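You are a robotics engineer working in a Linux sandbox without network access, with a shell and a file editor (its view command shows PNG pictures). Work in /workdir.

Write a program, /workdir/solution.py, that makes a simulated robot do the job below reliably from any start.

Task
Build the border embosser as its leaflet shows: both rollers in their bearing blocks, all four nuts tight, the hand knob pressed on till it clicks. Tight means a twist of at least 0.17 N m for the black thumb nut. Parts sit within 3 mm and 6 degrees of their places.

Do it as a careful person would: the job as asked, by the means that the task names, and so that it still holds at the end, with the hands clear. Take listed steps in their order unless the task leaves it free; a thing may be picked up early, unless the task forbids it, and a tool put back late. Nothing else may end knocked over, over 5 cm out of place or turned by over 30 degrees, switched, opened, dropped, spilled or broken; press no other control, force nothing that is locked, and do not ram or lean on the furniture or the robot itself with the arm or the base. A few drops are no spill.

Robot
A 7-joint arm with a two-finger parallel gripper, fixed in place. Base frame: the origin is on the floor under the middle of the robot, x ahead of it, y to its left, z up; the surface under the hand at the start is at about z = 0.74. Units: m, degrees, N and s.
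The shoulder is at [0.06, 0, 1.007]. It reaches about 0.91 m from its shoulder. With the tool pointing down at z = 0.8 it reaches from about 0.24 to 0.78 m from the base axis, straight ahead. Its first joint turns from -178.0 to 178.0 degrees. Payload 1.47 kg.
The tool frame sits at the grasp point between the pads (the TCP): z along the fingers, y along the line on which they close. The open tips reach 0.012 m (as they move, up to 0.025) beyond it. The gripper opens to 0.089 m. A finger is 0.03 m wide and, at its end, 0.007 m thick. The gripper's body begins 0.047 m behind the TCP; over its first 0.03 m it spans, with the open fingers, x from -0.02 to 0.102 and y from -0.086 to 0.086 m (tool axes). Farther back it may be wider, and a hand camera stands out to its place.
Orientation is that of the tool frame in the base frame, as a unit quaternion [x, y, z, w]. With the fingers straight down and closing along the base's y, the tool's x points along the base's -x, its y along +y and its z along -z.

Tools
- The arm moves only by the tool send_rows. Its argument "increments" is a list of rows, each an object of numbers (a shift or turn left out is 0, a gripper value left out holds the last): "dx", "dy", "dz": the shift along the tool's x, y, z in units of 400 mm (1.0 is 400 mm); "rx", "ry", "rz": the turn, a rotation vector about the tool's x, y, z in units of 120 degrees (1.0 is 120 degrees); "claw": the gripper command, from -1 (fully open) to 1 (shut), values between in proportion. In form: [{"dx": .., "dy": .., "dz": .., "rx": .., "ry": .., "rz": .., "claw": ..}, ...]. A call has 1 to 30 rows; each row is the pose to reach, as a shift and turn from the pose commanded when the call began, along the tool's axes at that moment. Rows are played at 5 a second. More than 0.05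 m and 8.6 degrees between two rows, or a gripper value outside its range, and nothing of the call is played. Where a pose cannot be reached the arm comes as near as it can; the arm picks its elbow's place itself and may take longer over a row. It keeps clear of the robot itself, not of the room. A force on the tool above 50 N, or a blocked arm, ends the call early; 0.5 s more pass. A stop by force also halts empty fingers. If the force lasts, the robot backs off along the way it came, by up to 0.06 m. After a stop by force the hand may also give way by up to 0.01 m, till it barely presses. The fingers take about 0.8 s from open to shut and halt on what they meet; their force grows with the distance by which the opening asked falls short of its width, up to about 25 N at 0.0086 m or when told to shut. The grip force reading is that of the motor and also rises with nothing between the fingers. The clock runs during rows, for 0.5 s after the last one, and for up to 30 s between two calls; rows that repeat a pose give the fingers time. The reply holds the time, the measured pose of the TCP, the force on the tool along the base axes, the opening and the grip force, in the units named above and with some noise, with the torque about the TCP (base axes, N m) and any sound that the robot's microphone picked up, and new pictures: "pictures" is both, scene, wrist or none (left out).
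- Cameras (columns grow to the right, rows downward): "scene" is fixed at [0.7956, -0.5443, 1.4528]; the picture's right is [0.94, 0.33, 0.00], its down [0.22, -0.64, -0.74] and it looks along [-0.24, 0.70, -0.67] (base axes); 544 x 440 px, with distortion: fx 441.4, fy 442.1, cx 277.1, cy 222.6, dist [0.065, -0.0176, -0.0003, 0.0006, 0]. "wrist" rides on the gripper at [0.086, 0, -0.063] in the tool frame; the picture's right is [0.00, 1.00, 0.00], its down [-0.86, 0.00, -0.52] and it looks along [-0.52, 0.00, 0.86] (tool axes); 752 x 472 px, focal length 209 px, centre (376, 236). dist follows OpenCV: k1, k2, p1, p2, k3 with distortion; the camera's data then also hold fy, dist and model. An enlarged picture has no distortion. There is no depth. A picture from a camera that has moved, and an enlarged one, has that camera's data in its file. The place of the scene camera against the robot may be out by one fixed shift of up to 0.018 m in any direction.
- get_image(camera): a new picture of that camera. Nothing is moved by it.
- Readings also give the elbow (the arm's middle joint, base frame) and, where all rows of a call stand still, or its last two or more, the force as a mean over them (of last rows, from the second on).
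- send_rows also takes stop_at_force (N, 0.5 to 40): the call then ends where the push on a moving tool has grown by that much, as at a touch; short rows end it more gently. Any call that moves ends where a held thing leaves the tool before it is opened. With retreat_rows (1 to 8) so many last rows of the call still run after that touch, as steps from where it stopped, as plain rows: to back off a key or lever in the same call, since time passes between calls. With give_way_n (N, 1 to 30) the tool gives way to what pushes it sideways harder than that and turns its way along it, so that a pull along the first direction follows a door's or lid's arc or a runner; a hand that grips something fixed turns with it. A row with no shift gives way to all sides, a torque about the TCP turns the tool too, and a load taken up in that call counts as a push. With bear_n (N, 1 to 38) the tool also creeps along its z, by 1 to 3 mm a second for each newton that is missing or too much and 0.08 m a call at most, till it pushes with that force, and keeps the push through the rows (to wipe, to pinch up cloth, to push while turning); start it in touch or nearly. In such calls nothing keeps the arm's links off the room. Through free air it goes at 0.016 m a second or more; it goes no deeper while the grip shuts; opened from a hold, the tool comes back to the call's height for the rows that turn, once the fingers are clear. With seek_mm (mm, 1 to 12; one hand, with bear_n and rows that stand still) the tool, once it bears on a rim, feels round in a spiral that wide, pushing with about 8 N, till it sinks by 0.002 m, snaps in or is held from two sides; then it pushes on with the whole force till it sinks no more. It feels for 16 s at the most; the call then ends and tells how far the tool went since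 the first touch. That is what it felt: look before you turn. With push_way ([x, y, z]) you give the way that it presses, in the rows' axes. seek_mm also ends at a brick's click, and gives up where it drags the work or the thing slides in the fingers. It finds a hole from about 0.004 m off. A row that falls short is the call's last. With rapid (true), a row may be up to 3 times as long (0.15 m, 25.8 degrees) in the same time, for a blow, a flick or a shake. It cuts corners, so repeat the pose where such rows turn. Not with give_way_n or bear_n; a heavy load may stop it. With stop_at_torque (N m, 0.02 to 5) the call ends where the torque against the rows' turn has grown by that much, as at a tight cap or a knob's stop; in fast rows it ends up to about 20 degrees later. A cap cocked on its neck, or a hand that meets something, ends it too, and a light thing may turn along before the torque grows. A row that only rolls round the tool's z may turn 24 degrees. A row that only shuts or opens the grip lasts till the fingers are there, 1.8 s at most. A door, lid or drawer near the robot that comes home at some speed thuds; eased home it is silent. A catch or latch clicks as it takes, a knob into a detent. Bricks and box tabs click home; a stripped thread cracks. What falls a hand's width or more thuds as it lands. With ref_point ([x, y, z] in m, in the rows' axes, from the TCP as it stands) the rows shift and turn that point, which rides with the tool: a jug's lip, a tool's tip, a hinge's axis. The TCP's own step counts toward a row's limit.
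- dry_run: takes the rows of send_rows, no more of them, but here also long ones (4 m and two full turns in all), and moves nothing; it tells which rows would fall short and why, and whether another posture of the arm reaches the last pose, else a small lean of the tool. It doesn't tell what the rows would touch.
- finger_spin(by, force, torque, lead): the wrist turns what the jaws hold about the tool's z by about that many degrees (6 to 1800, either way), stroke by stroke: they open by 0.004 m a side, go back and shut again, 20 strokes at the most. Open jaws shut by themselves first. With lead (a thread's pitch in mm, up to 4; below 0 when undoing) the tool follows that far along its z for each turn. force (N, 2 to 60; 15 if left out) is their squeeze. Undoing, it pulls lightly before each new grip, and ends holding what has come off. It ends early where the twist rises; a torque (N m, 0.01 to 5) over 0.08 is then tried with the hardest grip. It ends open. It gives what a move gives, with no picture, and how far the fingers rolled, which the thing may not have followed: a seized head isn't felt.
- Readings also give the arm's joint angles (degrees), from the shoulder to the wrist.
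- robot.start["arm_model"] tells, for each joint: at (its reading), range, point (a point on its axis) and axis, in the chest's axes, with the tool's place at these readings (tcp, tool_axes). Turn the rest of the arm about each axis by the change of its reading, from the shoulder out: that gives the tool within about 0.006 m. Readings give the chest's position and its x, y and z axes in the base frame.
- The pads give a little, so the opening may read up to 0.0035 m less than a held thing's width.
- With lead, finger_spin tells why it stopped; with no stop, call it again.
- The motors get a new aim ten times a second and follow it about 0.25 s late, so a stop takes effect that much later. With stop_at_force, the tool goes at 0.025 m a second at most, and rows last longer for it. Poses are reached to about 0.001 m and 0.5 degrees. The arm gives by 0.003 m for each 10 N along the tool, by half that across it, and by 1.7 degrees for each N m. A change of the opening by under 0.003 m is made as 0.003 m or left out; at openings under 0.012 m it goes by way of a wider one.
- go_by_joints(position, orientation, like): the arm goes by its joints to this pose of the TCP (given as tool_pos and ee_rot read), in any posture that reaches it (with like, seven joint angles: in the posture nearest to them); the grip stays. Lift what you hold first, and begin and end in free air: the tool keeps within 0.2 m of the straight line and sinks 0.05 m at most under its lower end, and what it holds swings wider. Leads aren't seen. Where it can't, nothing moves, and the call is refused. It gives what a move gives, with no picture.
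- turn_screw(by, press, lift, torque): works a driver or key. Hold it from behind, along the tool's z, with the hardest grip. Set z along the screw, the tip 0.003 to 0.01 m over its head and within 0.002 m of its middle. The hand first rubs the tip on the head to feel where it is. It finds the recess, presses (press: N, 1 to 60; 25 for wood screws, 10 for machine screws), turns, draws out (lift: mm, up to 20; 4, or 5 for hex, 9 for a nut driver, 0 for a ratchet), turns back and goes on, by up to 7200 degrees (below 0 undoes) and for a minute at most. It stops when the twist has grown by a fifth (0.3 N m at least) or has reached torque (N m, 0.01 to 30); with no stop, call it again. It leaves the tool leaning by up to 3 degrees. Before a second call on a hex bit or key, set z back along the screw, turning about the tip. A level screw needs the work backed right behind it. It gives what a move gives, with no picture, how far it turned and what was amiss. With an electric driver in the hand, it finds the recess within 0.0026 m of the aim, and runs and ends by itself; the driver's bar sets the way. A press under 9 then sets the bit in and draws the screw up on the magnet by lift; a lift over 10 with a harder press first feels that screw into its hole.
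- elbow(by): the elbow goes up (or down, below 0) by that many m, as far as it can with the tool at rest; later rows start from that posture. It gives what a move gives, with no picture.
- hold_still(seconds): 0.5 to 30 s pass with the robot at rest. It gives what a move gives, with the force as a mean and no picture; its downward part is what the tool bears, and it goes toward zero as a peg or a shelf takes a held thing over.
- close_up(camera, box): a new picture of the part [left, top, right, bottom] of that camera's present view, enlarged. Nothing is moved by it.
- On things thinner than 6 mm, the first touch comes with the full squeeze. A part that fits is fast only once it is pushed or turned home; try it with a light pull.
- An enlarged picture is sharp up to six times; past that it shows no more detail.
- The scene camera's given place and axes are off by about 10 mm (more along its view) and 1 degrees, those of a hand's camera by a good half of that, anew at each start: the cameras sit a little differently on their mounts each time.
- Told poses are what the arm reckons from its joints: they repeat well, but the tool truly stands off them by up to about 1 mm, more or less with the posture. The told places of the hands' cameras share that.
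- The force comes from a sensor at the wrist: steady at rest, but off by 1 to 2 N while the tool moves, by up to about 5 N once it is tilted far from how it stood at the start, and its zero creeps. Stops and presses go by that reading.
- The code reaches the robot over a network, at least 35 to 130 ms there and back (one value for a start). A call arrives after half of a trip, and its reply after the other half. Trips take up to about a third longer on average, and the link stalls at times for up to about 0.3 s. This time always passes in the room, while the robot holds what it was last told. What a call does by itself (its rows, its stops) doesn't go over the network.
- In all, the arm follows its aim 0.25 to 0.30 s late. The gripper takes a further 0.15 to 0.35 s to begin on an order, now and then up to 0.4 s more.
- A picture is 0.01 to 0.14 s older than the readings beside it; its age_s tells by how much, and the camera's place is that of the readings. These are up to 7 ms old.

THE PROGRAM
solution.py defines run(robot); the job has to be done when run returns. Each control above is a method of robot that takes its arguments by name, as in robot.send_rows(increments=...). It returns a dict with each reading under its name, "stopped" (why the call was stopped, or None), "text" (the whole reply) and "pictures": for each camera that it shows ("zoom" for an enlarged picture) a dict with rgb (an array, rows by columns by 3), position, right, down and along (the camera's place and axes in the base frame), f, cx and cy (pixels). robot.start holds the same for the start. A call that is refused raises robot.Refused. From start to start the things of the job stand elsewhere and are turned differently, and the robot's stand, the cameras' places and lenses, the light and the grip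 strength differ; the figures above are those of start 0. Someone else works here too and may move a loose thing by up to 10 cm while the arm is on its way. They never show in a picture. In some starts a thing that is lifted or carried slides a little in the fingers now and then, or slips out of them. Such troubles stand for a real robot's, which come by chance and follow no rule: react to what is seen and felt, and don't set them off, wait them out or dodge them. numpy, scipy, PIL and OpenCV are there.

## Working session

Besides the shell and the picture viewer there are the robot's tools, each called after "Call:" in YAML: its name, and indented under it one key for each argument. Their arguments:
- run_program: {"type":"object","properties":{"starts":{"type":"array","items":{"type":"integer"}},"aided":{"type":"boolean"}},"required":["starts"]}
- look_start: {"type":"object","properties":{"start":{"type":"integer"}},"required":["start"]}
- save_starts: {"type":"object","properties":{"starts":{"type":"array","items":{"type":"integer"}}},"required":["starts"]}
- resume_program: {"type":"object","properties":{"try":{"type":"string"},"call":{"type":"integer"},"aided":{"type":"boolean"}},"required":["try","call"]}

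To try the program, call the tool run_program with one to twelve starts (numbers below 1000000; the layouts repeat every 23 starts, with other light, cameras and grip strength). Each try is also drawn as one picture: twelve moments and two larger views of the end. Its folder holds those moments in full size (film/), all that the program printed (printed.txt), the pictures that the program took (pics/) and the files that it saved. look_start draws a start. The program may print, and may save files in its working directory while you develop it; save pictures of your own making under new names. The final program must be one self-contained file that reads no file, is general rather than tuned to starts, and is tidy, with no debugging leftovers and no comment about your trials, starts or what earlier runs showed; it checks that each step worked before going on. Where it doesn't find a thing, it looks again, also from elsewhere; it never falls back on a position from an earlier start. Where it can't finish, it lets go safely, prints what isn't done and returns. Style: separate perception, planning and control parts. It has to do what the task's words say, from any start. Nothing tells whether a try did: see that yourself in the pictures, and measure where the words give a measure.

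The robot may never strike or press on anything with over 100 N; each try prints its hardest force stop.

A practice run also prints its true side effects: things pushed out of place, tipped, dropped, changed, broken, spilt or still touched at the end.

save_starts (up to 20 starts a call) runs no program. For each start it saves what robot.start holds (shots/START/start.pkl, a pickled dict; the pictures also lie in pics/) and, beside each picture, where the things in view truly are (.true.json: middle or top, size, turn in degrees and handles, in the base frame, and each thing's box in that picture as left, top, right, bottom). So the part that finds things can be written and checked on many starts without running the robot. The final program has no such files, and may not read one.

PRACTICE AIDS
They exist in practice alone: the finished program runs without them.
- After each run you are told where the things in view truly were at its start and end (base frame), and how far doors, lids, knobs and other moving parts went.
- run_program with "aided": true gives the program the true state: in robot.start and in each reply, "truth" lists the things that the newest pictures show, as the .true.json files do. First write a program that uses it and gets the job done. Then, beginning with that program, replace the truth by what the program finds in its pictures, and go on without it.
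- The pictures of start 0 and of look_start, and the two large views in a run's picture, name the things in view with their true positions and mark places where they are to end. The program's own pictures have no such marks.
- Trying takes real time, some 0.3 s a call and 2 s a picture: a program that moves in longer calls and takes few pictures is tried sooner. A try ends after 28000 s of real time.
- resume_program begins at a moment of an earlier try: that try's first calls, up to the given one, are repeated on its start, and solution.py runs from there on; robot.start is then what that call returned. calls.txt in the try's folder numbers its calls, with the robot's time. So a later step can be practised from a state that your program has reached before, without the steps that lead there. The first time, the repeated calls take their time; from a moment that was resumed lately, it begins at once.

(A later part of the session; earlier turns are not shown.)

Call:
run_program:
  starts: [23,24,25,26,27,28,29,30]

```text
start 23: the program ran to its end; ended at 1523 s after 530 calls; force stops 0; side effects: none; picture: runs/022_start23/film.png
truly, at the start (base frame, m): black bearing block middle [0.287, 0.517, 0.752], turned -88.0 degrees; black bearing block middle [0.396, 0.502, 0.758], turned -65.0 degrees; white bearing block middle [0.456, 0.456, 0.761], turned -45.0 degrees; white bearing block middle [0.363, 0.397, 0.761], turned 92.0 degrees; blue bearing block middle [0.59, 0.547, 0.748], turned 41.0 degrees; blue bearing block middle [0.468, 0.255, 0.754], turned 149.0 degrees; black rubber roller middle [0.838, 0.088, 0.761], turned -135.0 degrees; gold pattern roller middle [0.794, 0.033, 0.761], turned -136.0 degrees; silver feed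 plate middle [0.466, 0.133, 0.761], turned 33.0 degrees; cream bridge middle [0.304, 0.304, 0.762], turned -45.0 degrees; red spacer middle [0.665, 0.035, 0.753], turned -45.0 degrees; red spacer middle [0.725, 0.03, 0.753], turned -160.0 degrees; red spacer middle [0.685, -0.129, 0.753], turned -168.0 degrees; red spacer middle [0.772, -0.119, 0.753], turned 102.0 degrees; black thumb nut middle [0.615, -0.014, 0.753], turned -45.0 degrees; black thumb nut middle [0.73, -0.05, 0.753], turned -16.0 degrees
truly, at the end (base frame, m): black bearing block middle [0.663, 0.196, 0.772], turned -45.0 degrees; black bearing block middle [0.577, 0.281, 0.772], turned -45.0 degrees; white bearing block middle [0.577, 0.281, 0.799], turned -45.0 degrees; white bearing block middle [0.663, 0.196, 0.799], turned 135.0 degrees; blue bearing block middle [0.662, 0.196, 0.823], turned -45.0 degrees; blue bearing block middle [0.578, 0.281, 0.823], turned 135.0 degrees; black rubber roller middle [0.62, 0.24, 0.783], turned -135.0 degrees; gold pattern roller middle [0.626, 0.232, 0.814], turned -135.0 degrees; silver feed plate middle [0.589, 0.209, 0.801], turned 135.0 degrees; cream bridge middle [0.62, 0.238, 0.853], turned 135.0 degrees; red spacer middle [0.682, 0.216, 0.838], turned -40.0 degrees; red spacer middle [0.597, 0.301, 0.838], turned -139.0 degrees; red spacer middle [0.557, 0.261, 0.838], turned -128.0 degrees; red spacer middle [0.643, 0.176, 0.838], turned 135.0 degrees; black thumb nut middle [0.558, 0.261, 0.859], turned -66.0 degrees; black thumb nut middle [0.682, 0.216, 0.859], turned -35.0 degrees
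Setback: the black bearing block slipped out of the fingers.
Setback: the feed plate slipped out of the fingers.
Setback: the spacer slipped out of the fingers.
The embosser is built: four nuts are tight and the knob has clicked.

start 24: the program ran to its end; ended at 1599 s after 551 calls; force stops 0; side effects: none; picture: runs/022_start24/film.png
truly, at the start (base frame, m): black bearing block middle [0.29, 0.448, 0.758], turned 9.0 degrees; black bearing block middle [0.122, 0.417, 0.752], turned 115.0 degrees; white bearing block middle [0.385, 0.456, 0.761], turned -45.0 degrees; white bearing block middle [0.308, 0.378, 0.761], turned -45.0 degrees; blue bearing block middle [0.504, 0.589, 0.748], turned 143.0 degrees; blue bearing block middle [0.361, 0.325, 0.754], turned -45.0 degrees; black rubber roller middle [0.767, 0.088, 0.761], turned -135.0 degrees; gold pattern roller middle [0.724, 0.033, 0.761], turned -136.0 degrees; silver feed plate middle [0.409, 0.129, 0.759], turned 124.0 degrees; cream bridge middle [0.233, 0.304, 0.762], turned -45.0 degrees; red spacer middle [0.664, 0.117, 0.753], turned -116.0 degrees; red spacer middle [0.704, -0.02, 0.753], turned 78.0 degrees; red spacer middle [0.546, -0.076, 0.753], turned 65.0 degrees; red spacer middle [0.72, -0.231, 0.747], turned 132.0 degrees; black thumb nut middle [0.519, -0.028, 0.753], turned 80.0 degrees; black thumb nut middle [0.619, -0.05, 0.753], turned -167.0 degrees
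truly, at the end (base frame, m): black bearing block middle [0.508, 0.282, 0.772], turned -45.0 degrees; black bearing block middle [0.592, 0.196, 0.772], turned 135.0 degrees; white bearing block middle [0.508, 0.281, 0.799], turned -45.0 degrees; white bearing block middle [0.592, 0.196, 0.799], turned -45.0 degrees; blue bearing block middle [0.592, 0.196, 0.823], turned 135.0 degrees; blue bearing block middle [0.508, 0.281, 0.823], turned -45.0 degrees; black rubber roller middle [0.55, 0.239, 0.783], turned -135.0 degrees; gold pattern roller middle [0.556, 0.233, 0.814], turned 45.0 degrees; silver feed plate middle [0.52, 0.209, 0.801], turned 135.0 degrees; cream bridge middle [0.549, 0.239, 0.853], turned 135.0 degrees; red spacer middle [0.487, 0.262, 0.838], turned -97.0 degrees; red spacer middle [0.527, 0.301, 0.838], turned 117.0 degrees; red spacer middle [0.612, 0.216, 0.838], turned 88.0 degrees; red spacer middle [0.572, 0.176, 0.838], turned 160.0 degrees; black thumb nut middle [0.528, 0.301, 0.859], turned 97.0 degrees; black thumb nut middle [0.612, 0.216, 0.859], turned -175.0 degrees
Setback: the feed plate is not where it was.
Setback: the bridge slipped out of the fingers.
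Setback: the thumb nut slipped out of the fingers.
The embosser is built: four nuts are tight and the knob has clicked.

start 25: the program ran to its end; ended at 1529 s after 511 calls; force stops 0; side effects: none; picture: runs/022_start25/film.png
truly, at the start (base frame, m): black bearing block middle [0.236, 0.484, 0.757], turned -25.0 degrees; black bearing block middle [0.163, 0.487, 0.752], turned 119.0 degrees; white bearing block middle [0.406, 0.457, 0.761], turned 109.0 degrees; white bearing block middle [0.298, 0.397, 0.761], turned 63.0 degrees; blue bearing block middle [0.375, 0.556, 0.752], turned -117.0 degrees; blue bearing block middle [0.378, 0.325, 0.754], turned 122.0 degrees; black rubber roller middle [0.767, 0.088, 0.761], turned -135.0 degrees; gold pattern roller middle [0.724, 0.033, 0.761], turned -136.0 degrees; silver feed plate middle [0.389, 0.143, 0.761], turned 73.0 degrees; cream bridge middle [0.233, 0.304, 0.762], turned -45.0 degrees; red spacer middle [0.722, -0.154, 0.75], turned -2.0 degrees; red spacer middle [0.627, -0.098, 0.753], turned 4.0 degrees; red spacer middle [0.608, -0.007, 0.753], turned -22.0 degrees; red spacer middle [0.669, -0.127, 0.753], turned -53.0 degrees; black thumb nut middle [0.544, -0.014, 0.753], turned -45.0 degrees; black thumb nut middle [0.651, -0.03, 0.753], turned 42.0 degrees
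truly, at the end (base frame, m): black bearing block middle [0.592, 0.196, 0.772], turned -45.0 degrees; black bearing block middle [0.508, 0.281, 0.772], turned 135.0 degrees; white bearing block middle [0.507, 0.281, 0.799], turned 135.0 degrees; white bearing block middle [0.592, 0.196, 0.799], turned 135.0 degrees; blue bearing block middle [0.592, 0.196, 0.823], turned -45.0 degrees; blue bearing block middle [0.507, 0.281, 0.823], turned 135.0 degrees; black rubber roller middle [0.55, 0.239, 0.783], turned -135.0 degrees; gold pattern roller middle [0.555, 0.232, 0.814], turned 45.0 degrees; silver feed plate middle [0.519, 0.208, 0.801], turned 135.0 degrees; cream bridge middle [0.55, 0.238, 0.853], turned 135.0 degrees; red spacer middle [0.573, 0.176, 0.838], turned 53.0 degrees; red spacer middle [0.612, 0.216, 0.838], turned 32.0 degrees; red spacer middle [0.527, 0.301, 0.838], turned 13.0 degrees; red spacer middle [0.487, 0.261, 0.838], turned -12.0 degrees; black thumb nut middle [0.612, 0.216, 0.859], turned -65.0 degrees; black thumb nut middle [0.527, 0.301, 0.859], turned 58.0 degrees
The embosser is built: four nuts are tight and the knob has clicked.

start 26: the program ran to its end; ended at 1484 s after 506 calls; force stops 0; side effects: none; picture: runs/022_start26/film.png
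truly, at the start (base frame, m): black bearing block middle [0.232, 0.627, 0.752], turned -57.0 degrees; black bearing block middle [0.219, 0.52, 0.758], turned 128.0 degrees; white bearing block middle [0.385, 0.527, 0.761], turned -45.0 degrees; white bearing block middle [0.308, 0.449, 0.761], turned -45.0 degrees; blue bearing block middle [0.619, 0.362, 0.754], turned 24.0 degrees; blue bearing block middle [0.406, 0.39, 0.754], turned 13.0 degrees; black rubber roller middle [0.767, 0.159, 0.761], turned -135.0 degrees; gold pattern roller middle [0.724, 0.104, 0.761], turned -136.0 degrees; silver feed plate middle [0.355, 0.281, 0.759], turned -92.0 degrees; cream bridge middle [0.187, 0.365, 0.758], turned 120.0 degrees; red spacer middle [0.594, 0.106, 0.753], turned -45.0 degrees; red spacer middle [0.563, -0.03, 0.753], turned -176.0 degrees; red spacer middle [0.654, -0.009, 0.753], turned 138.0 degrees; red spacer middle [0.825, 0.087, 0.753], turned 128.0 degrees; black thumb nut middle [0.547, 0.042, 0.753], turned 132.0 degrees; black thumb nut middle [0.598, 0.021, 0.753], turned 82.0 degrees
truly, at the end (base frame, m): black bearing block middle [0.593, 0.267, 0.772], turned -45.0 degrees; black bearing block middle [0.507, 0.352, 0.772], turned 136.0 degrees; white bearing block middle [0.507, 0.353, 0.799], turned -45.0 degrees; white bearing block middle [0.593, 0.267, 0.799], turned -45.0 degrees; blue bearing block middle [0.592, 0.268, 0.823], turned -45.0 degrees; blue bearing block middle [0.508, 0.352, 0.823], turned -45.0 degrees; black rubber roller middle [0.55, 0.31, 0.783], turned -135.0 degrees; gold pattern roller middle [0.556, 0.303, 0.814], turned 45.0 degrees; silver feed plate middle [0.519, 0.279, 0.801], turned -45.0 degrees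; cream bridge middle [0.55, 0.31, 0.853], turned -45.0 degrees; red spacer middle [0.528, 0.372, 0.838], turned -4.0 degrees; red spacer middle [0.612, 0.287, 0.838], turned -136.0 degrees; red spacer middle [0.488, 0.333, 0.838], turned 180.0 degrees; red spacer middle [0.572, 0.247, 0.838], turned 148.0 degrees; black thumb nut middle [0.527, 0.372, 0.859], turned 157.0 degrees; black thumb nut middle [0.488, 0.333, 0.859], turned 85.0 degrees
The embosser is built: four nuts are tight and the knob has clicked.

start 27: the program ran to its end; ended at 1500 s after 507 calls; force stops 0; side effects: none; picture: runs/022_start27/film.png
truly, at the start (base frame, m): black bearing block middle [0.229, 0.685, 0.752], turned 0.0 degrees; black bearing block middle [0.204, 0.573, 0.758], turned 103.0 degrees; white bearing block middle [0.371, 0.555, 0.761], turned -92.0 degrees; white bearing block middle [0.253, 0.492, 0.761], turned 0.0 degrees; blue bearing block middle [0.403, 0.509, 0.754], turned -45.0 degrees; blue bearing block middle [0.348, 0.443, 0.754], turned -168.0 degrees; black rubber roller middle [0.732, 0.194, 0.761], turned -135.0 degrees; gold pattern roller middle [0.688, 0.139, 0.761], turned -135.0 degrees; silver feed plate middle [0.356, 0.279, 0.761], turned 145.0 degrees; cream bridge middle [0.162, 0.409, 0.76], turned -68.0 degrees; red spacer middle [0.559, 0.141, 0.753], turned -45.0 degrees; red spacer middle [0.602, 0.139, 0.753], turned 18.0 degrees; red spacer middle [0.676, 0.082, 0.753], turned 48.0 degrees; red spacer middle [0.645, -0.089, 0.747], turned 112.0 degrees; black thumb nut middle [0.491, 0.066, 0.753], turned -155.0 degrees; black thumb nut middle [0.625, 0.052, 0.753], turned -68.0 degrees
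truly, at the end (base frame, m): black bearing block middle [0.557, 0.303, 0.772], turned -46.0 degrees; black bearing block middle [0.473, 0.388, 0.772], turned 135.0 degrees; white bearing block middle [0.557, 0.303, 0.799], turned -45.0 degrees; white bearing block middle [0.473, 0.388, 0.799], turned -45.0 degrees; blue bearing block middle [0.472, 0.388, 0.823], turned -45.0 degrees; blue bearing block middle [0.557, 0.303, 0.823], turned 135.0 degrees; black rubber roller middle [0.514, 0.346, 0.783], turned 45.0 degrees; gold pattern roller middle [0.52, 0.34, 0.814], turned -136.0 degrees; silver feed plate middle [0.484, 0.315, 0.801], turned 135.0 degrees; cream bridge middle [0.514, 0.346, 0.853], turned 134.0 degrees; red spacer middle [0.536, 0.283, 0.838], turned -37.0 degrees; red spacer middle [0.453, 0.369, 0.838], turned 53.0 degrees; red spacer middle [0.577, 0.323, 0.838], turned 76.0 degrees; red spacer middle [0.493, 0.408, 0.838], turned 159.0 degrees; black thumb nut middle [0.537, 0.283, 0.859], turned -143.0 degrees; black thumb nut middle [0.452, 0.368, 0.859], turned -85.0 degrees
The embosser is built: four nuts are tight and the knob has clicked.

start 28: the program ran to its end; ended at 1586 s after 548 calls; force stops 0; side effects: none; picture: runs/022_start28/film.png
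truly, at the start (base frame, m): black bearing block middle [0.177, 0.501, 0.758], turned -39.0 degrees; black bearing block middle [0.096, 0.55, 0.752], turned -8.0 degrees; white bearing block middle [0.315, 0.527, 0.761], turned -45.0 degrees; white bearing block middle [0.237, 0.449, 0.761], turned -45.0 degrees; blue bearing block middle [0.368, 0.474, 0.754], turned -45.0 degrees; blue bearing block middle [0.267, 0.314, 0.754], turned -65.0 degrees; black rubber roller middle [0.697, 0.159, 0.761], turned -135.0 degrees; gold pattern roller middle [0.653, 0.104, 0.761], turned -136.0 degrees; silver feed plate middle [0.346, 0.182, 0.753], turned -155.0 degrees; cream bridge middle [0.163, 0.375, 0.762], turned -45.0 degrees; red spacer middle [0.648, -0.021, 0.753], turned -150.0 degrees; red spacer middle [0.54, 0.041, 0.753], turned -127.0 degrees; red spacer middle [0.585, -0.052, 0.753], turned 145.0 degrees; red spacer middle [0.673, -0.107, 0.747], turned -118.0 degrees; black thumb nut middle [0.482, 0.077, 0.753], turned 160.0 degrees; black thumb nut middle [0.468, 0.016, 0.753], turned -55.0 degrees
truly, at the end (base frame, m): black bearing block middle [0.522, 0.267, 0.772], turned -45.0 degrees; black bearing block middle [0.437, 0.352, 0.772], turned -46.0 degrees; white bearing block middle [0.521, 0.266, 0.799], turned -45.0 degrees; white bearing block middle [0.437, 0.353, 0.799], turned -46.0 degrees; blue bearing block middle [0.437, 0.352, 0.823], turned -45.0 degrees; blue bearing block middle [0.521, 0.267, 0.823], turned -46.0 degrees; black rubber roller middle [0.479, 0.31, 0.783], turned 45.0 degrees; gold pattern roller middle [0.485, 0.303, 0.814], turned 44.0 degrees; silver feed plate middle [0.448, 0.279, 0.801], turned 135.0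 degrees; cream bridge middle [0.479, 0.309, 0.853], turned 134.0 degrees; red spacer middle [0.417, 0.332, 0.838], turned -100.0 degrees; red spacer middle [0.541, 0.287, 0.838], turned -106.0 degrees; red spacer middle [0.457, 0.371, 0.838], turned -160.0 degrees; red spacer middle [0.501, 0.247, 0.838], turned -83.0 degrees; black thumb nut middle [0.541, 0.287, 0.859], turned 144.0 degrees; black thumb nut middle [0.457, 0.372, 0.859], turned -30.0 degrees
Setback: the black bearing block slipped out of the fingers.
Setback: the white bearing block is not where it was.
Setback: the thumb nut slipped out of the fingers.
The embosser is built: four nuts are tight and the knob has clicked.

start 29: the program ran to its end; ended at 1534 s after 542 calls; force stops 0; side effects: none; picture: runs/022_start29/film.png
truly, at the start (base frame, m): black bearing block middle [0.218, 0.632, 0.756], turned -171.0 degrees; black bearing block middle [0.164, 0.55, 0.758], turned 108.0 degrees; white bearing block middle [0.341, 0.578, 0.761], turned 96.0 degrees; white bearing block middle [0.272, 0.484, 0.761], turned -45.0 degrees; blue bearing block middle [0.403, 0.509, 0.754], turned -45.0 degrees; blue bearing block middle [0.325, 0.431, 0.754], turned -45.0 degrees; black rubber roller middle [0.732, 0.194, 0.761], turned -135.0 degrees; gold pattern roller middle [0.688, 0.139, 0.761], turned -135.0 degrees; silver feed plate middle [0.312, 0.307, 0.759], turned 123.0 degrees; cream bridge middle [0.189, 0.386, 0.761], turned -44.0 degrees; red spacer middle [0.733, -0.041, 0.747], turned 137.0 degrees; red spacer middle [0.648, 0.029, 0.753], turned 136.0 degrees; red spacer middle [0.624, 0.061, 0.753], turned 172.0 degrees; red spacer middle [0.694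, 0.038, 0.753], turned -20.0 degrees; black thumb nut middle [0.588, 0.169, 0.753], turned -136.0 degrees; black thumb nut middle [0.567, -0.031, 0.753], turned -60.0 degrees
truly, at the end (base frame, m): black bearing block middle [0.472, 0.387, 0.772], turned 135.0 degrees; black bearing block middle [0.557, 0.302, 0.772], turned 135.0 degrees; white bearing block middle [0.557, 0.302, 0.799], turned 135.0 degrees; white bearing block middle [0.472, 0.388, 0.799], turned -45.0 degrees; blue bearing block middle [0.472, 0.388, 0.823], turned -45.0 degrees; blue bearing block middle [0.557, 0.302, 0.823], turned -45.0 degrees; black rubber roller middle [0.514, 0.345, 0.783], turned 45.0 degrees; gold pattern roller middle [0.521, 0.338, 0.814], turned 45.0 degrees; silver feed plate middle [0.484, 0.315, 0.801], turned 135.0 degrees; cream bridge middle [0.515, 0.345, 0.853], turned 135.0 degrees; red spacer middle [0.537, 0.283, 0.838], turned 178.0 degrees; red spacer middle [0.492, 0.407, 0.838], turned 140.0 degrees; red spacer middle [0.452, 0.367, 0.838], turned -155.0 degrees; red spacer middle [0.577, 0.322, 0.838], turned 0.0 degrees; black thumb nut middle [0.577, 0.322, 0.859], turned -147.0 degrees; black thumb nut middle [0.452, 0.368, 0.859], turned -63.0 degrees
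Setback: the white bearing block slipped out of the fingers.
Setback: the spacer slipped out of the fingers.
The embosser is built: four nuts are tight and the knob has clicked.

start 30: the program ran to its end; ended at 1497 s after 514 calls; force stops 0; side effects: none; picture: runs/022_start30/film.png
truly, at the start (base frame, m): black bearing block middle [0.417, 0.544, 0.758], turned 150.0 degrees; black bearing block middle [0.268, 0.548, 0.756], turned 34.0 degrees; white bearing block middle [0.421, 0.491, 0.761], turned -45.0 degrees; white bearing block middle [0.343, 0.414, 0.761], turned -45.0 degrees; blue bearing block middle [0.453, 0.444, 0.754], turned -2.0 degrees; blue bearing block middle [0.413, 0.352, 0.754], turned 5.0 degrees; black rubber roller middle [0.803, 0.124, 0.761], turned -135.0 degrees; gold pattern roller middle [0.759, 0.068, 0.761], turned -135.0 degrees; silver feed plate middle [0.386, 0.241, 0.759], turned 137.0 degrees; cream bridge middle [0.245, 0.335, 0.76], turned -78.0 degrees; red spacer middle [0.779, -0.021, 0.753], turned 149.0 degrees; red spacer middle [0.632, -0.086, 0.753], turned 125.0 degrees; red spacer middle [0.676, 0.076, 0.753], turned -159.0 degrees; red spacer middle [0.804, -0.111, 0.747], turned -37.0 degrees; black thumb nut middle [0.57, 0.004, 0.753], turned 85.0 degrees; black thumb nut middle [0.643, -0.048, 0.753], turned -49.0 degrees
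truly, at the end (base frame, m): black bearing block middle [0.541, 0.316, 0.772], turned 136.0 degrees; black bearing block middle [0.627, 0.233, 0.772], turned -44.0 degrees; white bearing block middle [0.541, 0.317, 0.799], turned -44.0 degrees; white bearing block middle [0.628, 0.233, 0.799], turned -44.0 degrees; blue bearing block middle [0.541, 0.317, 0.823], turned -44.0 degrees; blue bearing block middle [0.627, 0.233, 0.823], turned -44.0 degrees; black rubber roller middle [0.584, 0.275, 0.783], turned -134.0 degrees; gold pattern roller middle [0.59, 0.269, 0.814], turned 46.0 degrees; silver feed plate middle [0.554, 0.244, 0.801], turned 136.0 degrees; cream bridge middle [0.585, 0.275, 0.853], turned 136.0 degrees; red spacer middle [0.561, 0.337, 0.838], turned 175.0 degrees; red spacer middle [0.647, 0.252, 0.838], turned 121.0 degrees; red spacer middle [0.521, 0.297, 0.838], turned -133.0 degrees; red spacer middle [0.608, 0.212, 0.838], turned -8.0 degrees; black thumb nut middle [0.522, 0.296, 0.859], turned 87.0 degrees; black thumb nut middle [0.561, 0.336, 0.859], turned -19.0 degrees
The embosser is built: four nuts are tight and the knob has clicked.
```

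```bash
cd /workdir; bash dev/brief.sh 022_start{23,24,25,26,27,28,29,30} | cut -c1-170; for s in 23 24 25 26 27 28 29 30; do echo $s $(grep -A16 "STEP 18" runs/022_start$s/trace.txt | grep -E "snap|knob (before|after)|seat|stop" | cut -c12- | sed 's/  */ /g; s/the force on the tool.*| heard//' | cut -c1-60); done
```

```text
== 022_start23
s  27 58 stock: turned gold roller 0.63 -> 0.72 3
s  27 58 stock: turned hand knob 0.75 -> 0.79 4
s  27 58 stock: turned hand knob 0.75 -> 0.79 4
s  27 58 stock: turned hand knob 0.75 -> 0.79 4
s  27 58 stock: turned hand knob 0.75 -> 0.79 4
s  31 92 stock: turned blue bearing block 0.73 -> 0.75 2
s  31 92 stock: turned blue bearing block 0.71 -> 0.77 2
s  31 92 stock: turned blue bearing block 0.72 -> 0.90 1
s  31 92 stock [('blue ', 0.9, [-239.0, 196.0, -13.0], 0), ('blue ', 0.77, [-120.0, -97.0, -6.0], 0)]
s  31 92 survey [-2. 0.7 -2.1] [-0.3 0.4 -0.1] [0.6196 0.2398 0.7605] [('gold ', 0.72), ('space', 0.72), ('space', 0.7)] 19
s0  40 108 in hand [-0.2 0.1 2.1] [ 0.1 -0.1 -0.1] [-0.2 0. 2.1] 0.93
s1  58 138 stop: stopped in row 20: the held thing left the tool; the commanded pose is now the measured one | heard None F [-0.6 0.3 0.2] w 0.0
s1  59 139 !! travel Setback the black bearing block slipped out of the fingers
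s3  90 184 stop: stopped in row 4: the held thing left the tool; the commanded pose is now the measured one | heard None F [-1.2 -0.7 0.5] w 0.0
s3  91 185 !! travel Setback the feed plate slipped out of the fingers
s3  95 190 seat None
s3  99 194 stock [('feed ', 0.79, [-33.0, -185.0, 1.0], 15), ('feed ', 0.31, [6.0, -59.0, 6.0], 0), ('feed ', 0.01, [-54.0, 32.0, 8.0], 0)]
s8  202 344 take [-239. 195. -14.] cost 63 lean 20/20 roll 4/64 [-4. 0. 22.]
s12  289 464 stop: stopped in row 7: the held thing left the tool; the commanded pose is now the measured one | heard None F [ 0.1 -0.4 0.3] w 0.0
s12  290 465 !! travel Setback the spacer slipped out of the fingers
s12  294 468 seat None
s12  298 473 stock [('space', 0.85, [320.0, -132.0, -7.0], 0)]
== 022_start24
s  28 61 stock: turned gold roller 0.62 -> 0.72 3
s  28 61 stock: turned gold roller 0.62 -> 0.72 3
s  28 61 stock: turned hand knob 0.74 -> 0.80 4
s  28 61 stock: turned hand knob 0.74 -> 0.80 4
s  28 61 stock: turned hand knob 0.74 -> 0.80 4
s  28 61 stock: turned hand knob 0.74 -> 0.80 4
s  32 96 stock: turned blue bearing block 0.72 -> 0.88 2
s  32 96 stock [('blue ', 0.89, [-281.0, 215.0, -14.0], 0), ('blue ', 0.89, [-195.0, -73.0, -5.0], 0)]
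s  32 96 survey [-0.4 -2.1 0.7] [-0.3 -0.1 -0. ] [0.5501 0.2391 0.76 ] [('space', 0.71), ('space', 0.68), ('space', 0.66)] 19
s3  93 195 look_again None
s3  93 195 !! take Setback the feed plate is not where it was
s3  97 200 stock [('feed ', 0.81, [2.0, -129.0, -7.0], 0), ('feed ', 0.22, [7.0, -58.0, 8.0], 3), ('feed ', 0.21, [-60.0, -35.0, 12.0], 6)]
s3  106 216 in hand [ 0.5 -0. 1.7] [ 0.1 -0.6 0.6] [0.3 0.2 2. ] 0.76
s6  168 307 in hand [-3.6 0. 2. ] [ 0. -0.1 -0. ] [-3.6 0. 2. ] 0.76
s13  313 516 stop: stopped in row 20: the held thing left the tool; the commanded pose is now the measured one | heard thud F [ 0.1 -0.1 0.1] w 0.0
s13  314 517 !! travel Setback the bridge slipped out of the fingers
s13  318 520 seat None
s13  322 525 stock: turned bridge 0.68 -> 0.84 2
s13  322 525 stock: turned bridge 0.68 -> 0.84 2
s13  322 525 stock [('bridg', 0.84, [-132.0, -88.0, -0.0], 11), ('bridg', 0.27, [-67.0, 27.0, 6.0], 3), ('bridg', 0.1, [-38.0, -14.0, 3.0], 7), ('bridg', 0.07, [4.0, -1.0
s15  388 796 stop: stopped in row 6: the held thing left the tool; the commanded pose is now the measured one | heard None F [ 0.3 -0.5 0.3] w 0.0
s15  389 798 !! travel Setback the thumb nut slipped out of the fingers
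s15  393 801 seat None
s15  397 806 stock: turned thumb nut 0.63 -> 0.79 2
s15  397 806 stock: turned thumb nut 0.54 -> 0.74 2
s15  397 806 stock: turned thumb nut 0.65 -> 0.73 2
s15  397 806 stock [('thumb', 0.79, [237.0, -139.0, -7.0], 0), ('thumb', 0.76, [230.0, -71.0, -7.0], 0), ('thumb', 0.74, [167.0, -211.0, -6.0], 0), ('thumb', 0.07, [87.0,
== 022_start25
s  31 67 stock: turned gold roller 0.62 -> 0.73 3
s  31 67 stock: turned hand knob 0.72 -> 0.76 4
s  31 67 stock: turned hand knob 0.72 -> 0.76 4
s  31 67 stock: turned hand knob 0.72 -> 0.75 4
s  31 67 stock: turned hand knob 0.72 -> 0.75 4
s  31 67 survey [-1.4 1.2 0. ] [-0.1 0.1 -0.1] [0.5501 0.2386 0.76 ] [('space', 0.72), ('feed ', 0.7), ('thumb', 0.69)] 19
s12  276 463 look_again ('0.92', '[0.7 0. 0.5] [-4.7 3.6 0. ]')
s12  284 476 in hand [1.4 0.4 3.4] [ 0.4 -0.4 0.2] [1.3 0.2 3.4] 0.86
s17  445 1206 in hand [-0.2 0.2 1.7] [-1.2 -5. 1.5] [-2.2 0.7 1.8] 0.79
== 022_start26
s  31 62 stock: turned gold roller 0.60 -> 0.72 3
s  31 62 stock: turned hand knob 0.73 -> 0.78 4
s  31 62 stock: turned hand knob 0.73 -> 0.78 4
s  31 62 stock: turned hand knob 0.73 -> 0.78 4
s  31 62 survey [-1.3 -2.3 10.1] [-0.1 -0. -0.1] [0.5505 0.3098 0.7601] [('blue ', 0.72), ('space', 0.69), ('space', 0.69)] 19
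== 022_start27
s  32 63 stock: turned gold roller 0.61 -> 0.71 3
s  32 63 stock: turned hand knob 0.71 -> 0.73 4
s  32 63 stock: turned hand knob 0.70 -> 0.73 4
s  32 63 stock: turned hand knob 0.71 -> 0.73 4
s  32 63 stock: turned hand knob 0.70 -> 0.73 4
s  32 63 survey [-3.8 -0.3 -8. ] [ 0. -0.6 0.2] [0.5149 0.3458 0.7602] [('space', 0.67), ('space', 0.67), ('white', 0.56)] 19
s3  94 188 look_again ('0.67', '[-0.9 0.9 0.6] [ 0. -0. -0.]')
s6  176 301 seat ('0.72', '[0.7 0.6 2. ] [ 0. -0.7 0.1]')
s11  264 422 in hand [ 0.6 -0.1 3.8] [-0.2 0.2 0. ] [ 0.7 -0.1 3.8] 0.91
s13  297 465 look_again ('0.77', '[-0.3 1.1 -1.2] [9.2 0. 0.5]')
== 022_start28
s  29 60 stock: turned gold roller 0.62 -> 0.72 3
s  29 60 stock: turned gold roller 0.62 -> 0.72 3
s  29 60 stock: turned hand knob 0.74 -> 0.79 4
s  29 60 stock: turned hand knob 0.74 -> 0.79 4
s  29 60 stock: turned hand knob 0.74 -> 0.79 4
s  29 60 stock: turned hand knob 0.74 -> 0.79 4
s  29 60 survey [-0.9 -4.6 2.2] [ 0.4 -0.1 -0.3] [0.4795 0.3102 0.7603] [('gold ', 0.72), ('space', 0.71), ('space', 0.66)] 19
s1  55 133 stop: stopped in row 16: the held thing left the tool; the commanded pose is now the measured one | heard thud F [-0.9 -0.3 0. ] w 0.0
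s1  56 134 !! travel Setback the black bearing block slipped out of the fingers
s1  60 138 seat None
s1  64 143 stock: turned black bearing block 0.53 -> 0.27 2
s1  64 143 stock: turned black bearing block 0.81 -> 0.86 2
s1  64 143 stock: turned black bearing block 0.80 -> 0.86 2
s1  64 143 stock [('black', 0.75, [-270.0, -73.0, 5.0], 0), ('black', 0.27, [264.0, 36.0, -17.0], 75), ('black', 0.86, [-6.0, -13.0, 12.0], 0), ('black', 0.68, [-60.0, 0.
s3  116 229 in hand [1.1 0.2 0.1] [ 0.3 -2.6 0.4] [0.2 0.3 1.4] 0.77
s4  128 246 look_again None
s4  128 246 !! take Setback the white bearing block is not where it was
s4  132 251 stock [('white', 0.88, [-270.0, -73.0, 2.0], 0), ('white', 0.86, [-332.0, 8.0, 2.0], 0), ('white', 0.47, [-6.0, 103.0, -13.0], 107), ('white', 0.06, [-24.0, 4
s5  163 297 in hand [0. 0.1 2.9] [ 0.1 0.3 -0. ] [0.2 0.1 2.9] 0.88
s12  301 487 look_again ('0.96', '[-1.9 1.4 2.5] [7.8 9.9 0. ]')
s16  425 1009 stop: stopped in row 10: the held thing left the tool; the commanded pose is now the measured one | heard None F [-0.2 -1.1 -0.1] w 0.0
s16  426 1010 !! travel Setback the thumb nut slipped out of the fingers
s16  430 1014 seat None
s16  434 1021 stock: turned thumb nut 0.61 -> 0.76 2
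s16  434 1021 stock: turned thumb nut 0.61 -> 0.75 2
s16  434 1021 stock [('thumb', 0.77, [265.0, -106.0, -6.0], 0), ('thumb', 0.73, [201.0, -215.0, -6.0], 0), ('thumb', 0.18, [98.0, 118.0, -6.0], 49), ('thumb', 0.1, [49.0,
s17  482 1273 in hand [-0.9 0. -2.3] [-0.1 0.1 -0. ] [-0.9 0.1 -2.3] 0.92
== 022_start29
s  31 63 stock: turned gold roller 0.63 -> 0.75 3
s  31 63 stock: turned gold roller 0.63 -> 0.75 3
s  31 63 stock: turned gold roller 0.63 -> 0.74 3
s  31 63 stock: turned thumb nut 0.58 -> 0.49 2
s  31 63 stock: turned hand knob 0.75 -> 0.79 4
s  31 63 stock: turned hand knob 0.75 -> 0.79 4
s  31 63 stock: turned hand knob 0.75 -> 0.79 4
s  31 63 stock: turned hand knob 0.75 -> 0.79 4
s  31 63 survey [-6.6 -1. -1.3] [-0.2 0. 0.1] [0.5151 0.3459 0.7604] [('space', 0.74), ('space', 0.74), ('space', 0.67)] 19
s4  116 220 stop: stopped in row 4: the held thing left the tool; the commanded pose is now the measured one | heard None F [ 0. 0. -0.1] w 0.0
s4  117 221 !! take Setback the white bearing block slipped out of the fingers
s4  121 226 stock [('white', 0.92, [-271.0, -73.0, 1.0], 0), ('white', 0.91, [-288.0, 43.0, 1.0], 0), ('white', 0.06, [-20.0, 40.0, 11.0], 72), ('white', 0.0, [15.0, -51.
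s9  231 382 stop: stopped in row 10: the held thing left the tool; the commanded pose is now the measured one | heard thud F [-0.5 0.7 -0.2] w 0.0
s9  232 383 !! travel Setback the spacer slipped out of the fingers
s9  236 386 seat None
s9  240 392 stock [('space', 0.93, [345.0, -89.0, -8.0], 0), ('space', 0.91, [280.0, -123.0, -8.0], 0), ('space', 0.88, [154.0, -83.0, -8.0], 0), ('space', 0.41, [420.0, 
s12  304 481 look_again ('0.96', '[-2.2 2.3 2.3] [10.9 14.2 -0. ]')
s17  474 1225 in hand [2.4 0.8 1.7] [ 1.6 -3.5 0. ] [1.1 0.2 1.7] 0.91
== 022_start30
s  28 59 stock: turned gold roller 0.61 -> 0.70 3
s  28 59 stock: turned hand knob 0.70 -> 0.75 4
s  28 59 stock: turned hand knob 0.70 -> 0.75 4
s  28 59 stock: turned hand knob 0.70 -> 0.75 4
s  28 59 stock: turned hand knob 0.70 -> 0.75 4
s  28 59 survey [3.3 3.7 0.6] [-0.2 0.2 0.5] [0.5854 0.2751 0.7604] [('gold ', 0.7), ('space', 0.68), ('space', 0.67)] 19
s7  187 323 SEEK from [-59.9 0.4 103. ]
s7  188 327 stop: stopped in row 5: it sank and bears again, or is held from two sides; the commanded pose is now the measured o | heard None F [-1.49 -0.67 2.34] w 0.016
s7  188 327 SEEK to [-59.5 -0. 64.9] the first touch: [-0.0003, 0.0001, -0.0267] chest position: [-0.0001, -0.0, 1.0071] chest axes: [[1.0, 0.0, 0.0], [0.0, 1.0, 0.0], [0
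s14  337 529 SEEK from [-60. -28. 103.3]
s14  338 536 stop: stopped in row 5: it sank and bears again, or is held from two sides; the commanded pose is now the measured o | heard None F [-1.65 -0.99 7.86] w 0.02
s14  338 536 SEEK to [-61. -30.4 97.5] -0.0021, -0.0012, -0.0001] chest position: [-0.0003, -0.0001, 1.0071] chest axes: [[1.0, 0.0, 0.0002], [0.0, 1.0, 0.0001], [-0.0002
23 knob before [71.5 -0.4 54.3] False stop: None | heard snap F [ 3.9 -1.3 2.3] w 0.0445 knob after [72.4 -0.7 54.9] [1.6 2.5 2.1] seat ('0.83', '[ 1.2 -0.2 1.5] [-0. -0. -0.2]')
24 knob before [71.7 -0.2 54.6] False stop: None | heard snap F [ 0.6 -2.8 0.5] w 0.0445 knob after [72.2 0. 55. ] [-2.7 -0.5 0.8] seat ('0.84', '[0.5 0.3 1.1] [ 0. 0.2 -0.3]')
25 knob before [72.1 -0.7 54.7] False stop: None | heard snap F [ 3. -3. -0.1] w 0.0444 knob after [71.7 -0.5 54.6] [-0.3 -0.2 -0.3] seat ('0.81', '[ 0.4 -0.6 1.6] [-0. -0. -0.4]')
26 knob before [71.3 -0.1 54.5] False stop: None | heard snap F [ 2.1 -1. -0.1] w 0.0445 knob after [71.8 -0.4 54.7] [-0.4 1.3 -0.2] seat ('0.84', '[ 0.8 -0.2 1.3] [-0. 0.3 -0.2]')
27 knob before [72.6 -0.1 54.9] False stop: None | heard snap F [ 3. -2. 0.5] w 0.0445 knob after [71.7 0.1 54.9] [ 1. -0.3 0.9] seat ('0.80', '[-0.2 0.3 1.6] [-0. -0. -0.4]')
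28 knob before [72.2 -0.2 54.3] False stop: None | heard snap F [ 2.1 -3.2 0.3] w 0.0444 knob after [72.3 -0. 54.4] [-0.1 -0.8 -0.2] seat ('0.83', '[ 0.9 -0.1 1.3] [ 0. 0.1 -0.4]')
29 knob before [72.4 0.2 54.6] False stop: None | heard snap F [ 2.1 -1.9 0.6] w 0.0444 knob after [72.8 -0.2 54.9] [-0.4 0. 0. ] seat ('0.85', '[ 1.1 -0. 1.5] [-0. 0. -0.4]')
30 knob before [71. 0.1 54.9] False stop: None | heard snap F [ 2. -2.3 0.4] w 0.0444 knob after [71.1 -0.3 54.9] [-0.3 -0.5 0.9] seat ('0.82', '[-0.8 -0.2 1.5] [ 0. 0. -0.4]')
```

```bash
cd /workdir && sed 's/  */ /g; s/the force on the tool.*| heard//' runs/022_start30/trace.txt | grep -v "stock: turned" | awk '/STEP 7 /,/STEP 9 /; /STEP 14 /,/STEP 16 /' | cut -c1-150 | grep -v " spin "; head -3 runs/022_start30/trace.txt; grep -E "inserted|seat" runs/022_start30/trace.txt | sed 's/  */ /g' | cut -c1-80 | head -40
```

```text
 168 294 STEP 7 blue bearing block rss 267
 168 294 take [-214. 26. -7.] cost 10 lean 0/0 roll -40/-12 [ 0. 0. 29.]
 171 302 look_again ('0.87', '[ 0. -0. 0.7] [-0. 0. 0.1]')
 175 309 held w 16.3 [-0.2 0. -0.3]
 178 312 base [-0.3 0.7 -0. ] [-0.1 0.1 -0.1] 0.82 z 760.9
 178 312 in hand [-0.7 -0.1 0. ] [-0.5 0.2 -0.5] [-0.6 0.1 0. ] 0.89
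 184 319 stop: stopped in row 6:  None F [-0.8 -0.2 0.5] w 0.0161
 186 322 stop: stopped in row 4:  None F [-0.6 0.4 -0.1] w 0.0161
 187 323 SEEK from [-59.9 0.4 103. ]
 188 327 stop: stopped in row 5: it sank and bears again, or is held from two sides; the commanded pose is now the measured o | heard None F [-1.49 -0
 188 327 SEEK to [-59.5 -0. 64.9] the first touch: [-0.0003, 0.0001, -0.0267] chest position: [-0.0001, -0.0, 1.0071] chest axes: [[1.0, 0.0, 0.0], [0
 189 328 inserted [-0.4 0.1 9.9] [-0.2 0.3 0.1] [-0.34 0.1 0.49] [ 42. 27.9 -10.3 98.8 6.4 54. -15.4]
 194 332 base [ 0. -0.1 0.3] [0.2 0.1 0. ] 0.82 z 761.2
 194 332 seat ('0.87', '[-0. 0.6 0.2] [ 0.7 -1. 0. ]')
 194 332 STEP 8 blue bearing block rss 267
 194 332 take [-177. -68. -8.] cost 11 lean 0/0 roll -50/-23 [ 0. 0. 29.]
 196 336 look_again ('0.88', '[0.3 0.2 0.8] [-0. -0. 0.1]')
 200 343 held w 16.1 [-0.2 0.1 0. ]
 203 346 base [0.7 0.1 0.2] [-0.2 -0.4 0.1] 0.85 z 761.4
 203 346 in hand [-0.7 -0.4 0.5] [-0.5 0.1 -0.2] [-0.7 -0.2 0.5] 0.89
 210 356 inserted [ 0.1 0. 11.3] [-0. -0.1 0.1] [-0.4 0.3 0.3] [ 31.3 34.9 -11.8 87.3 8.2 58.9 -27.6]
 215 360 base [-0. -0.1 0.1] [ 0.1 0.1 -0. ] 0.83 z 761.5
 215 360 seat ('0.86', '[ 0. 0.1 -0.4] [ 0.4 -0.1 -0.1]')
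 215 360 STEP 9 spacer rss 267
 319 504 STEP 14 thumb nut rss 267
 319 504 take [ 180. -202. -6.] cost 0 lean 0/0 roll 1/3 [ 0. 0. 28.]
 321 508 look_again ('0.90', '[ 0.4 -0.3 0.1] [0. 0. 0.]')
 325 515 held w 24.8 [ 0. -0.1 0.5]
 328 518 base [ 0.1 -0.1 -0.8] [-0.5 0.4 -0.1] 0.77 z 760.5
 328 518 in hand [-0.5 -0.2 0.2] [-0.4 0.2 0. ] [-0.4 0. 0.2] 0.91
 334 525 stop: stopped in row 6:  None F [-0.9 -0.3 1.5] w 0.0248
 336 528 stop: stopped in row 4:  None F [-0.9 -0.4 1.6] w 0.0248
 337 529 SEEK from [-60. -28. 103.3]
 338 536 stop: stopped in row 5: it sank and bears again, or is held from two sides; the commanded pose is now the measured o | heard None F [-1.65 -0
 338 536 SEEK to [-61. -30.4 97.5] -0.0021, -0.0012, -0.0001] chest position: [-0.0003, -0.0001, 1.0071] chest axes: [[1.0, 0.0, 0.0002], [0.0, 1.0, 0
 339 538 inserted [-2.6 0.3 5.5] [ 0. -1.1 0.1] [-4.56 -2.27 3.58] [ 42.9 19.6 -11.6 105.7 5.6 54.8 -1.3]
 344 542 base [-1.3 -0.8 0.2] [-0.1 0.1 0.8] 0.79 z 760.7
 344 542 seat ('0.87', '[-0.2 -0.8 5.8] [ 0.8 -0.4 -0. ]')
 357 725 stop: the twist at the wrist rose to the torque asked for | heard None F [-0.73 0. 1.13] w 0.0361
 360 726 base [-0.3 -0.2 -0.2] [ 0.3 -0.2 0.1] 0.78 z 760.6
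 360 726 seat ('0.88', '[-0.1 -0.3 -0.7] [ 0.2 -0.2 -0. ]')
 360 726 STEP 15 thumb nut rss 267
 360 726 take [ 234. -129. -5.] cost 1 lean 0/0 roll 3/-7 [ 0. 0. 28.]
 363 733 look_again ('0.91', '[ 0.4 -0. -0.1] [-0. 0. -0.]')
 367 740 held w 23.7 [-0.5 0. 1. ]
 370 743 base [0.8 0.1 0.2] [ 0. -0. 0.1] 0.77 z 760.8
 370 743 in hand [ 0.2 -0.3 -0.7] [-0.7 0.9 0. ] [ 0.6 -0.1 -0.7] 0.92
 377 752 stop: stopped in row 2:  None F [-0.9 -0.1 1.6] w 0.0237
 378 753 inserted [-0.3 0.3 6.5] [ 0.1 0.1 -0.2] [-0.5 -0.03 1.38] [ 26.8 38.8 -5.5 75.2 4.5 67.5 -10. ]
 383 757 base [-0. 0.1 0.1] [ 0.1 -0.1 0. ] 0.79 z 760.8
 383 757 seat ('0.87', '[-0.2 -0.2 6.3] [ 0.6 -0.2 -0. ]')
 398 958 stop: the twist at the wrist rose to the torque asked for | heard None F [-0.5 0.08 1.15] w 0.0352
 401 959 base [0. 0. 0.2] [-0. 0.1 -0.1] 0.79 z 761.0
 401 959 seat ('0.86', '[-0.4 -0.5 -0. ] [ 0.2 -0.3 0. ]')
 401 959 STEP 16 thumb nut rss 267
  26     57       stop: stopped in row 12: the force on the tool changed by as much as was asked; the commanded pose now lies on the r | heard None F [-0.2 -0.1  0.3] w 0.0
  28     59       stop: stopped in row 6: the force on the tool changed by as much as was asked; the commanded pose now lies on the ro | heard None F [-0.1 -0.3  0.4] w 0.0
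  28     59 post top 0.864441360134998 [-0.1 -0.3  0.4] mount [3.3 3.6 1. ] [-0.2  0.2  0.5]
 42 112 inserted [-0. -0.2 21.5] [-0.1 -0. -0.2] [-0.2 -0.2 -0.1] [ 36.4 30.3 -3
 47 116 seat ('0.85', '[ 0.2 -0.2 0.4] [ 0.2 -0.8 0.5]')
 63 143 inserted [ 0.3 0.3 21.8] [ 0.1 -0.1 0. ] [-0.2 -0.2 -0.2] [ 28.3 36.9 -7
 68 148 seat ('0.83', '[-0.1 -0.5 -0.1] [ 0.2 -0.6 0.4]')
 82 172 inserted [-0.4 -0.7 0.7] [-0.1 0.2 0.2] [ 0.1 -0.2 1.1] [ 45.8 36.4 -21.
 87 177 seat ('0.82', '[0.1 0.5 1.1] [-0. -0.2 0.3]')
 102 202 inserted [-0. -0.4 -0.3] [-0.3 0.2 -0.1] [-0.51 0.06 -0.18] [ 44.1 23. 
 107 206 seat ('0.81', '[-0.2 -0.3 -0.1] [-0.7 0.1 -0. ]')
 123 231 inserted [-0.1 -0.2 0.2] [ 0.1 -0. -0.1] [-0.3 0.1 1.8] [ 46. 30.5 -15.
 128 235 seat ('0.87', '[-0.1 0.1 0.6] [ 0. -0.3 -0. ]')
 143 260 inserted [-0.4 -0.2 -0.3] [-0.2 0.1 -0.3] [-0.3 0. 0.6] [ 36.7 37. -18.
 148 264 seat ('0.85', '[0.5 0.4 0.9] [ 0. -0.2 0.3]')
 163 289 inserted [ 0.1 -0.4 -0.4] [0.1 0.2 0.1] [-0.36 0.06 -2.01] [ 56.1 37.2 
 168 294 seat ('0.79', '[0. 0.4 0. ] [0. 0.1 0. ]')
 189 328 inserted [-0.4 0.1 9.9] [-0.2 0.3 0.1] [-0.34 0.1 0.49] [ 42. 27.9 -10.
 194 332 seat ('0.87', '[-0. 0.6 0.2] [ 0.7 -1. 0. ]')
 210 356 inserted [ 0.1 0. 11.3] [-0. -0.1 0.1] [-0.4 0.3 0.3] [ 31.3 34.9 -11.8
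 215 360 seat ('0.86', '[ 0. 0.1 -0.4] [ 0.4 -0.1 -0.1]')
 229 380 inserted [-0. 0.1 0.6] [-0.1 -0.1 0. ] [-0.3 0.2 0.7] [ 44.3 22.7 -12.8
 234 385 seat ('0.82', '[-0.1 -0.1 -0. ] [-0. -0.4 -0. ]')
 253 413 inserted [ 0.3 0.2 -0.8] [ 0.1 0.1 -0.3] [-0.5 -0.1 1.5] [ 33.9 40.5 -1
 258 417 seat ('0.90', '[ 0.4 -0.2 -0.8] [ 0.5 0.1 -0. ]')
 273 440 inserted [-0.5 0.3 -0.8] [ 0.3 -0.2 0.1] [-0.3 0.2 0.8] [ 46. 25.5 -13.
 278 444 seat ('0.76', '[-0.1 -0.2 -0.2] [-0.1 -0.1 -0. ]')
 292 468 inserted [ 0.3 0.1 -0.4] [-0.1 -0.1 -0.1] [-0.4 0.3 0.7] [ 40.5 18.6 -1
 297 472 seat ('0.85', '[ 0.3 -0.3 -0.6] [-0.1 0.2 0. ]')
 314 500 inserted [ 0.3 0.2 -0.6] [-0.1 -0. -0. ] [-0.3 0.4 -0.3] [ 46.9 31. -23
 319 504 seat ('0.82', '[ 0.5 0.7 -0.7] [0.3 0.1 0. ]')
 339 538 inserted [-2.6 0.3 5.5] [ 0. -1.1 0.1] [-4.56 -2.27 3.58] [ 42.9 19.6 -
 344 542 seat ('0.87', '[-0.2 -0.8 5.8] [ 0.8 -0.4 -0. ]')
 360 726 seat ('0.88', '[-0.1 -0.3 -0.7] [ 0.2 -0.2 -0. ]')
 378 753 inserted [-0.3 0.3 6.5] [ 0.1 0.1 -0.2] [-0.5 -0.03 1.38] [ 26.8 38.8 -
 383 757 seat ('0.87', '[-0.2 -0.2 6.3] [ 0.6 -0.2 -0. ]')
 401 959 seat ('0.86', '[-0.4 -0.5 -0. ] [ 0.2 -0.3 0. ]')
 417 982 inserted [-0.3 0.3 6.7] [ 0.4 -0. 0. ] [-0.8 -0.4 1.2] [ 20.2 31.3 17.2
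 422 986 seat ('0.86', '[-0.1 -0.4 5.8] [ 0.8 -0. 0. ]')
 438 1179 seat ('0.87', '[-0.1 -0.5 -0.1] [ 0.3 -0.2 -0. ]')
 456 1206 inserted [ 0. -0. 6.1] [ 0. 0. -0.1] [-1.23 -0.1 1.21] [ 26. 26.5 -5.4
 461 1210 seat ('0.85', '[-0.6 -0.3 6.6] [ 0.7 -0.3 -0. ]')
 477 1389 seat ('0.87', '[-0.3 -0.3 -0.2] [0.2 0.1 0. ]')
```

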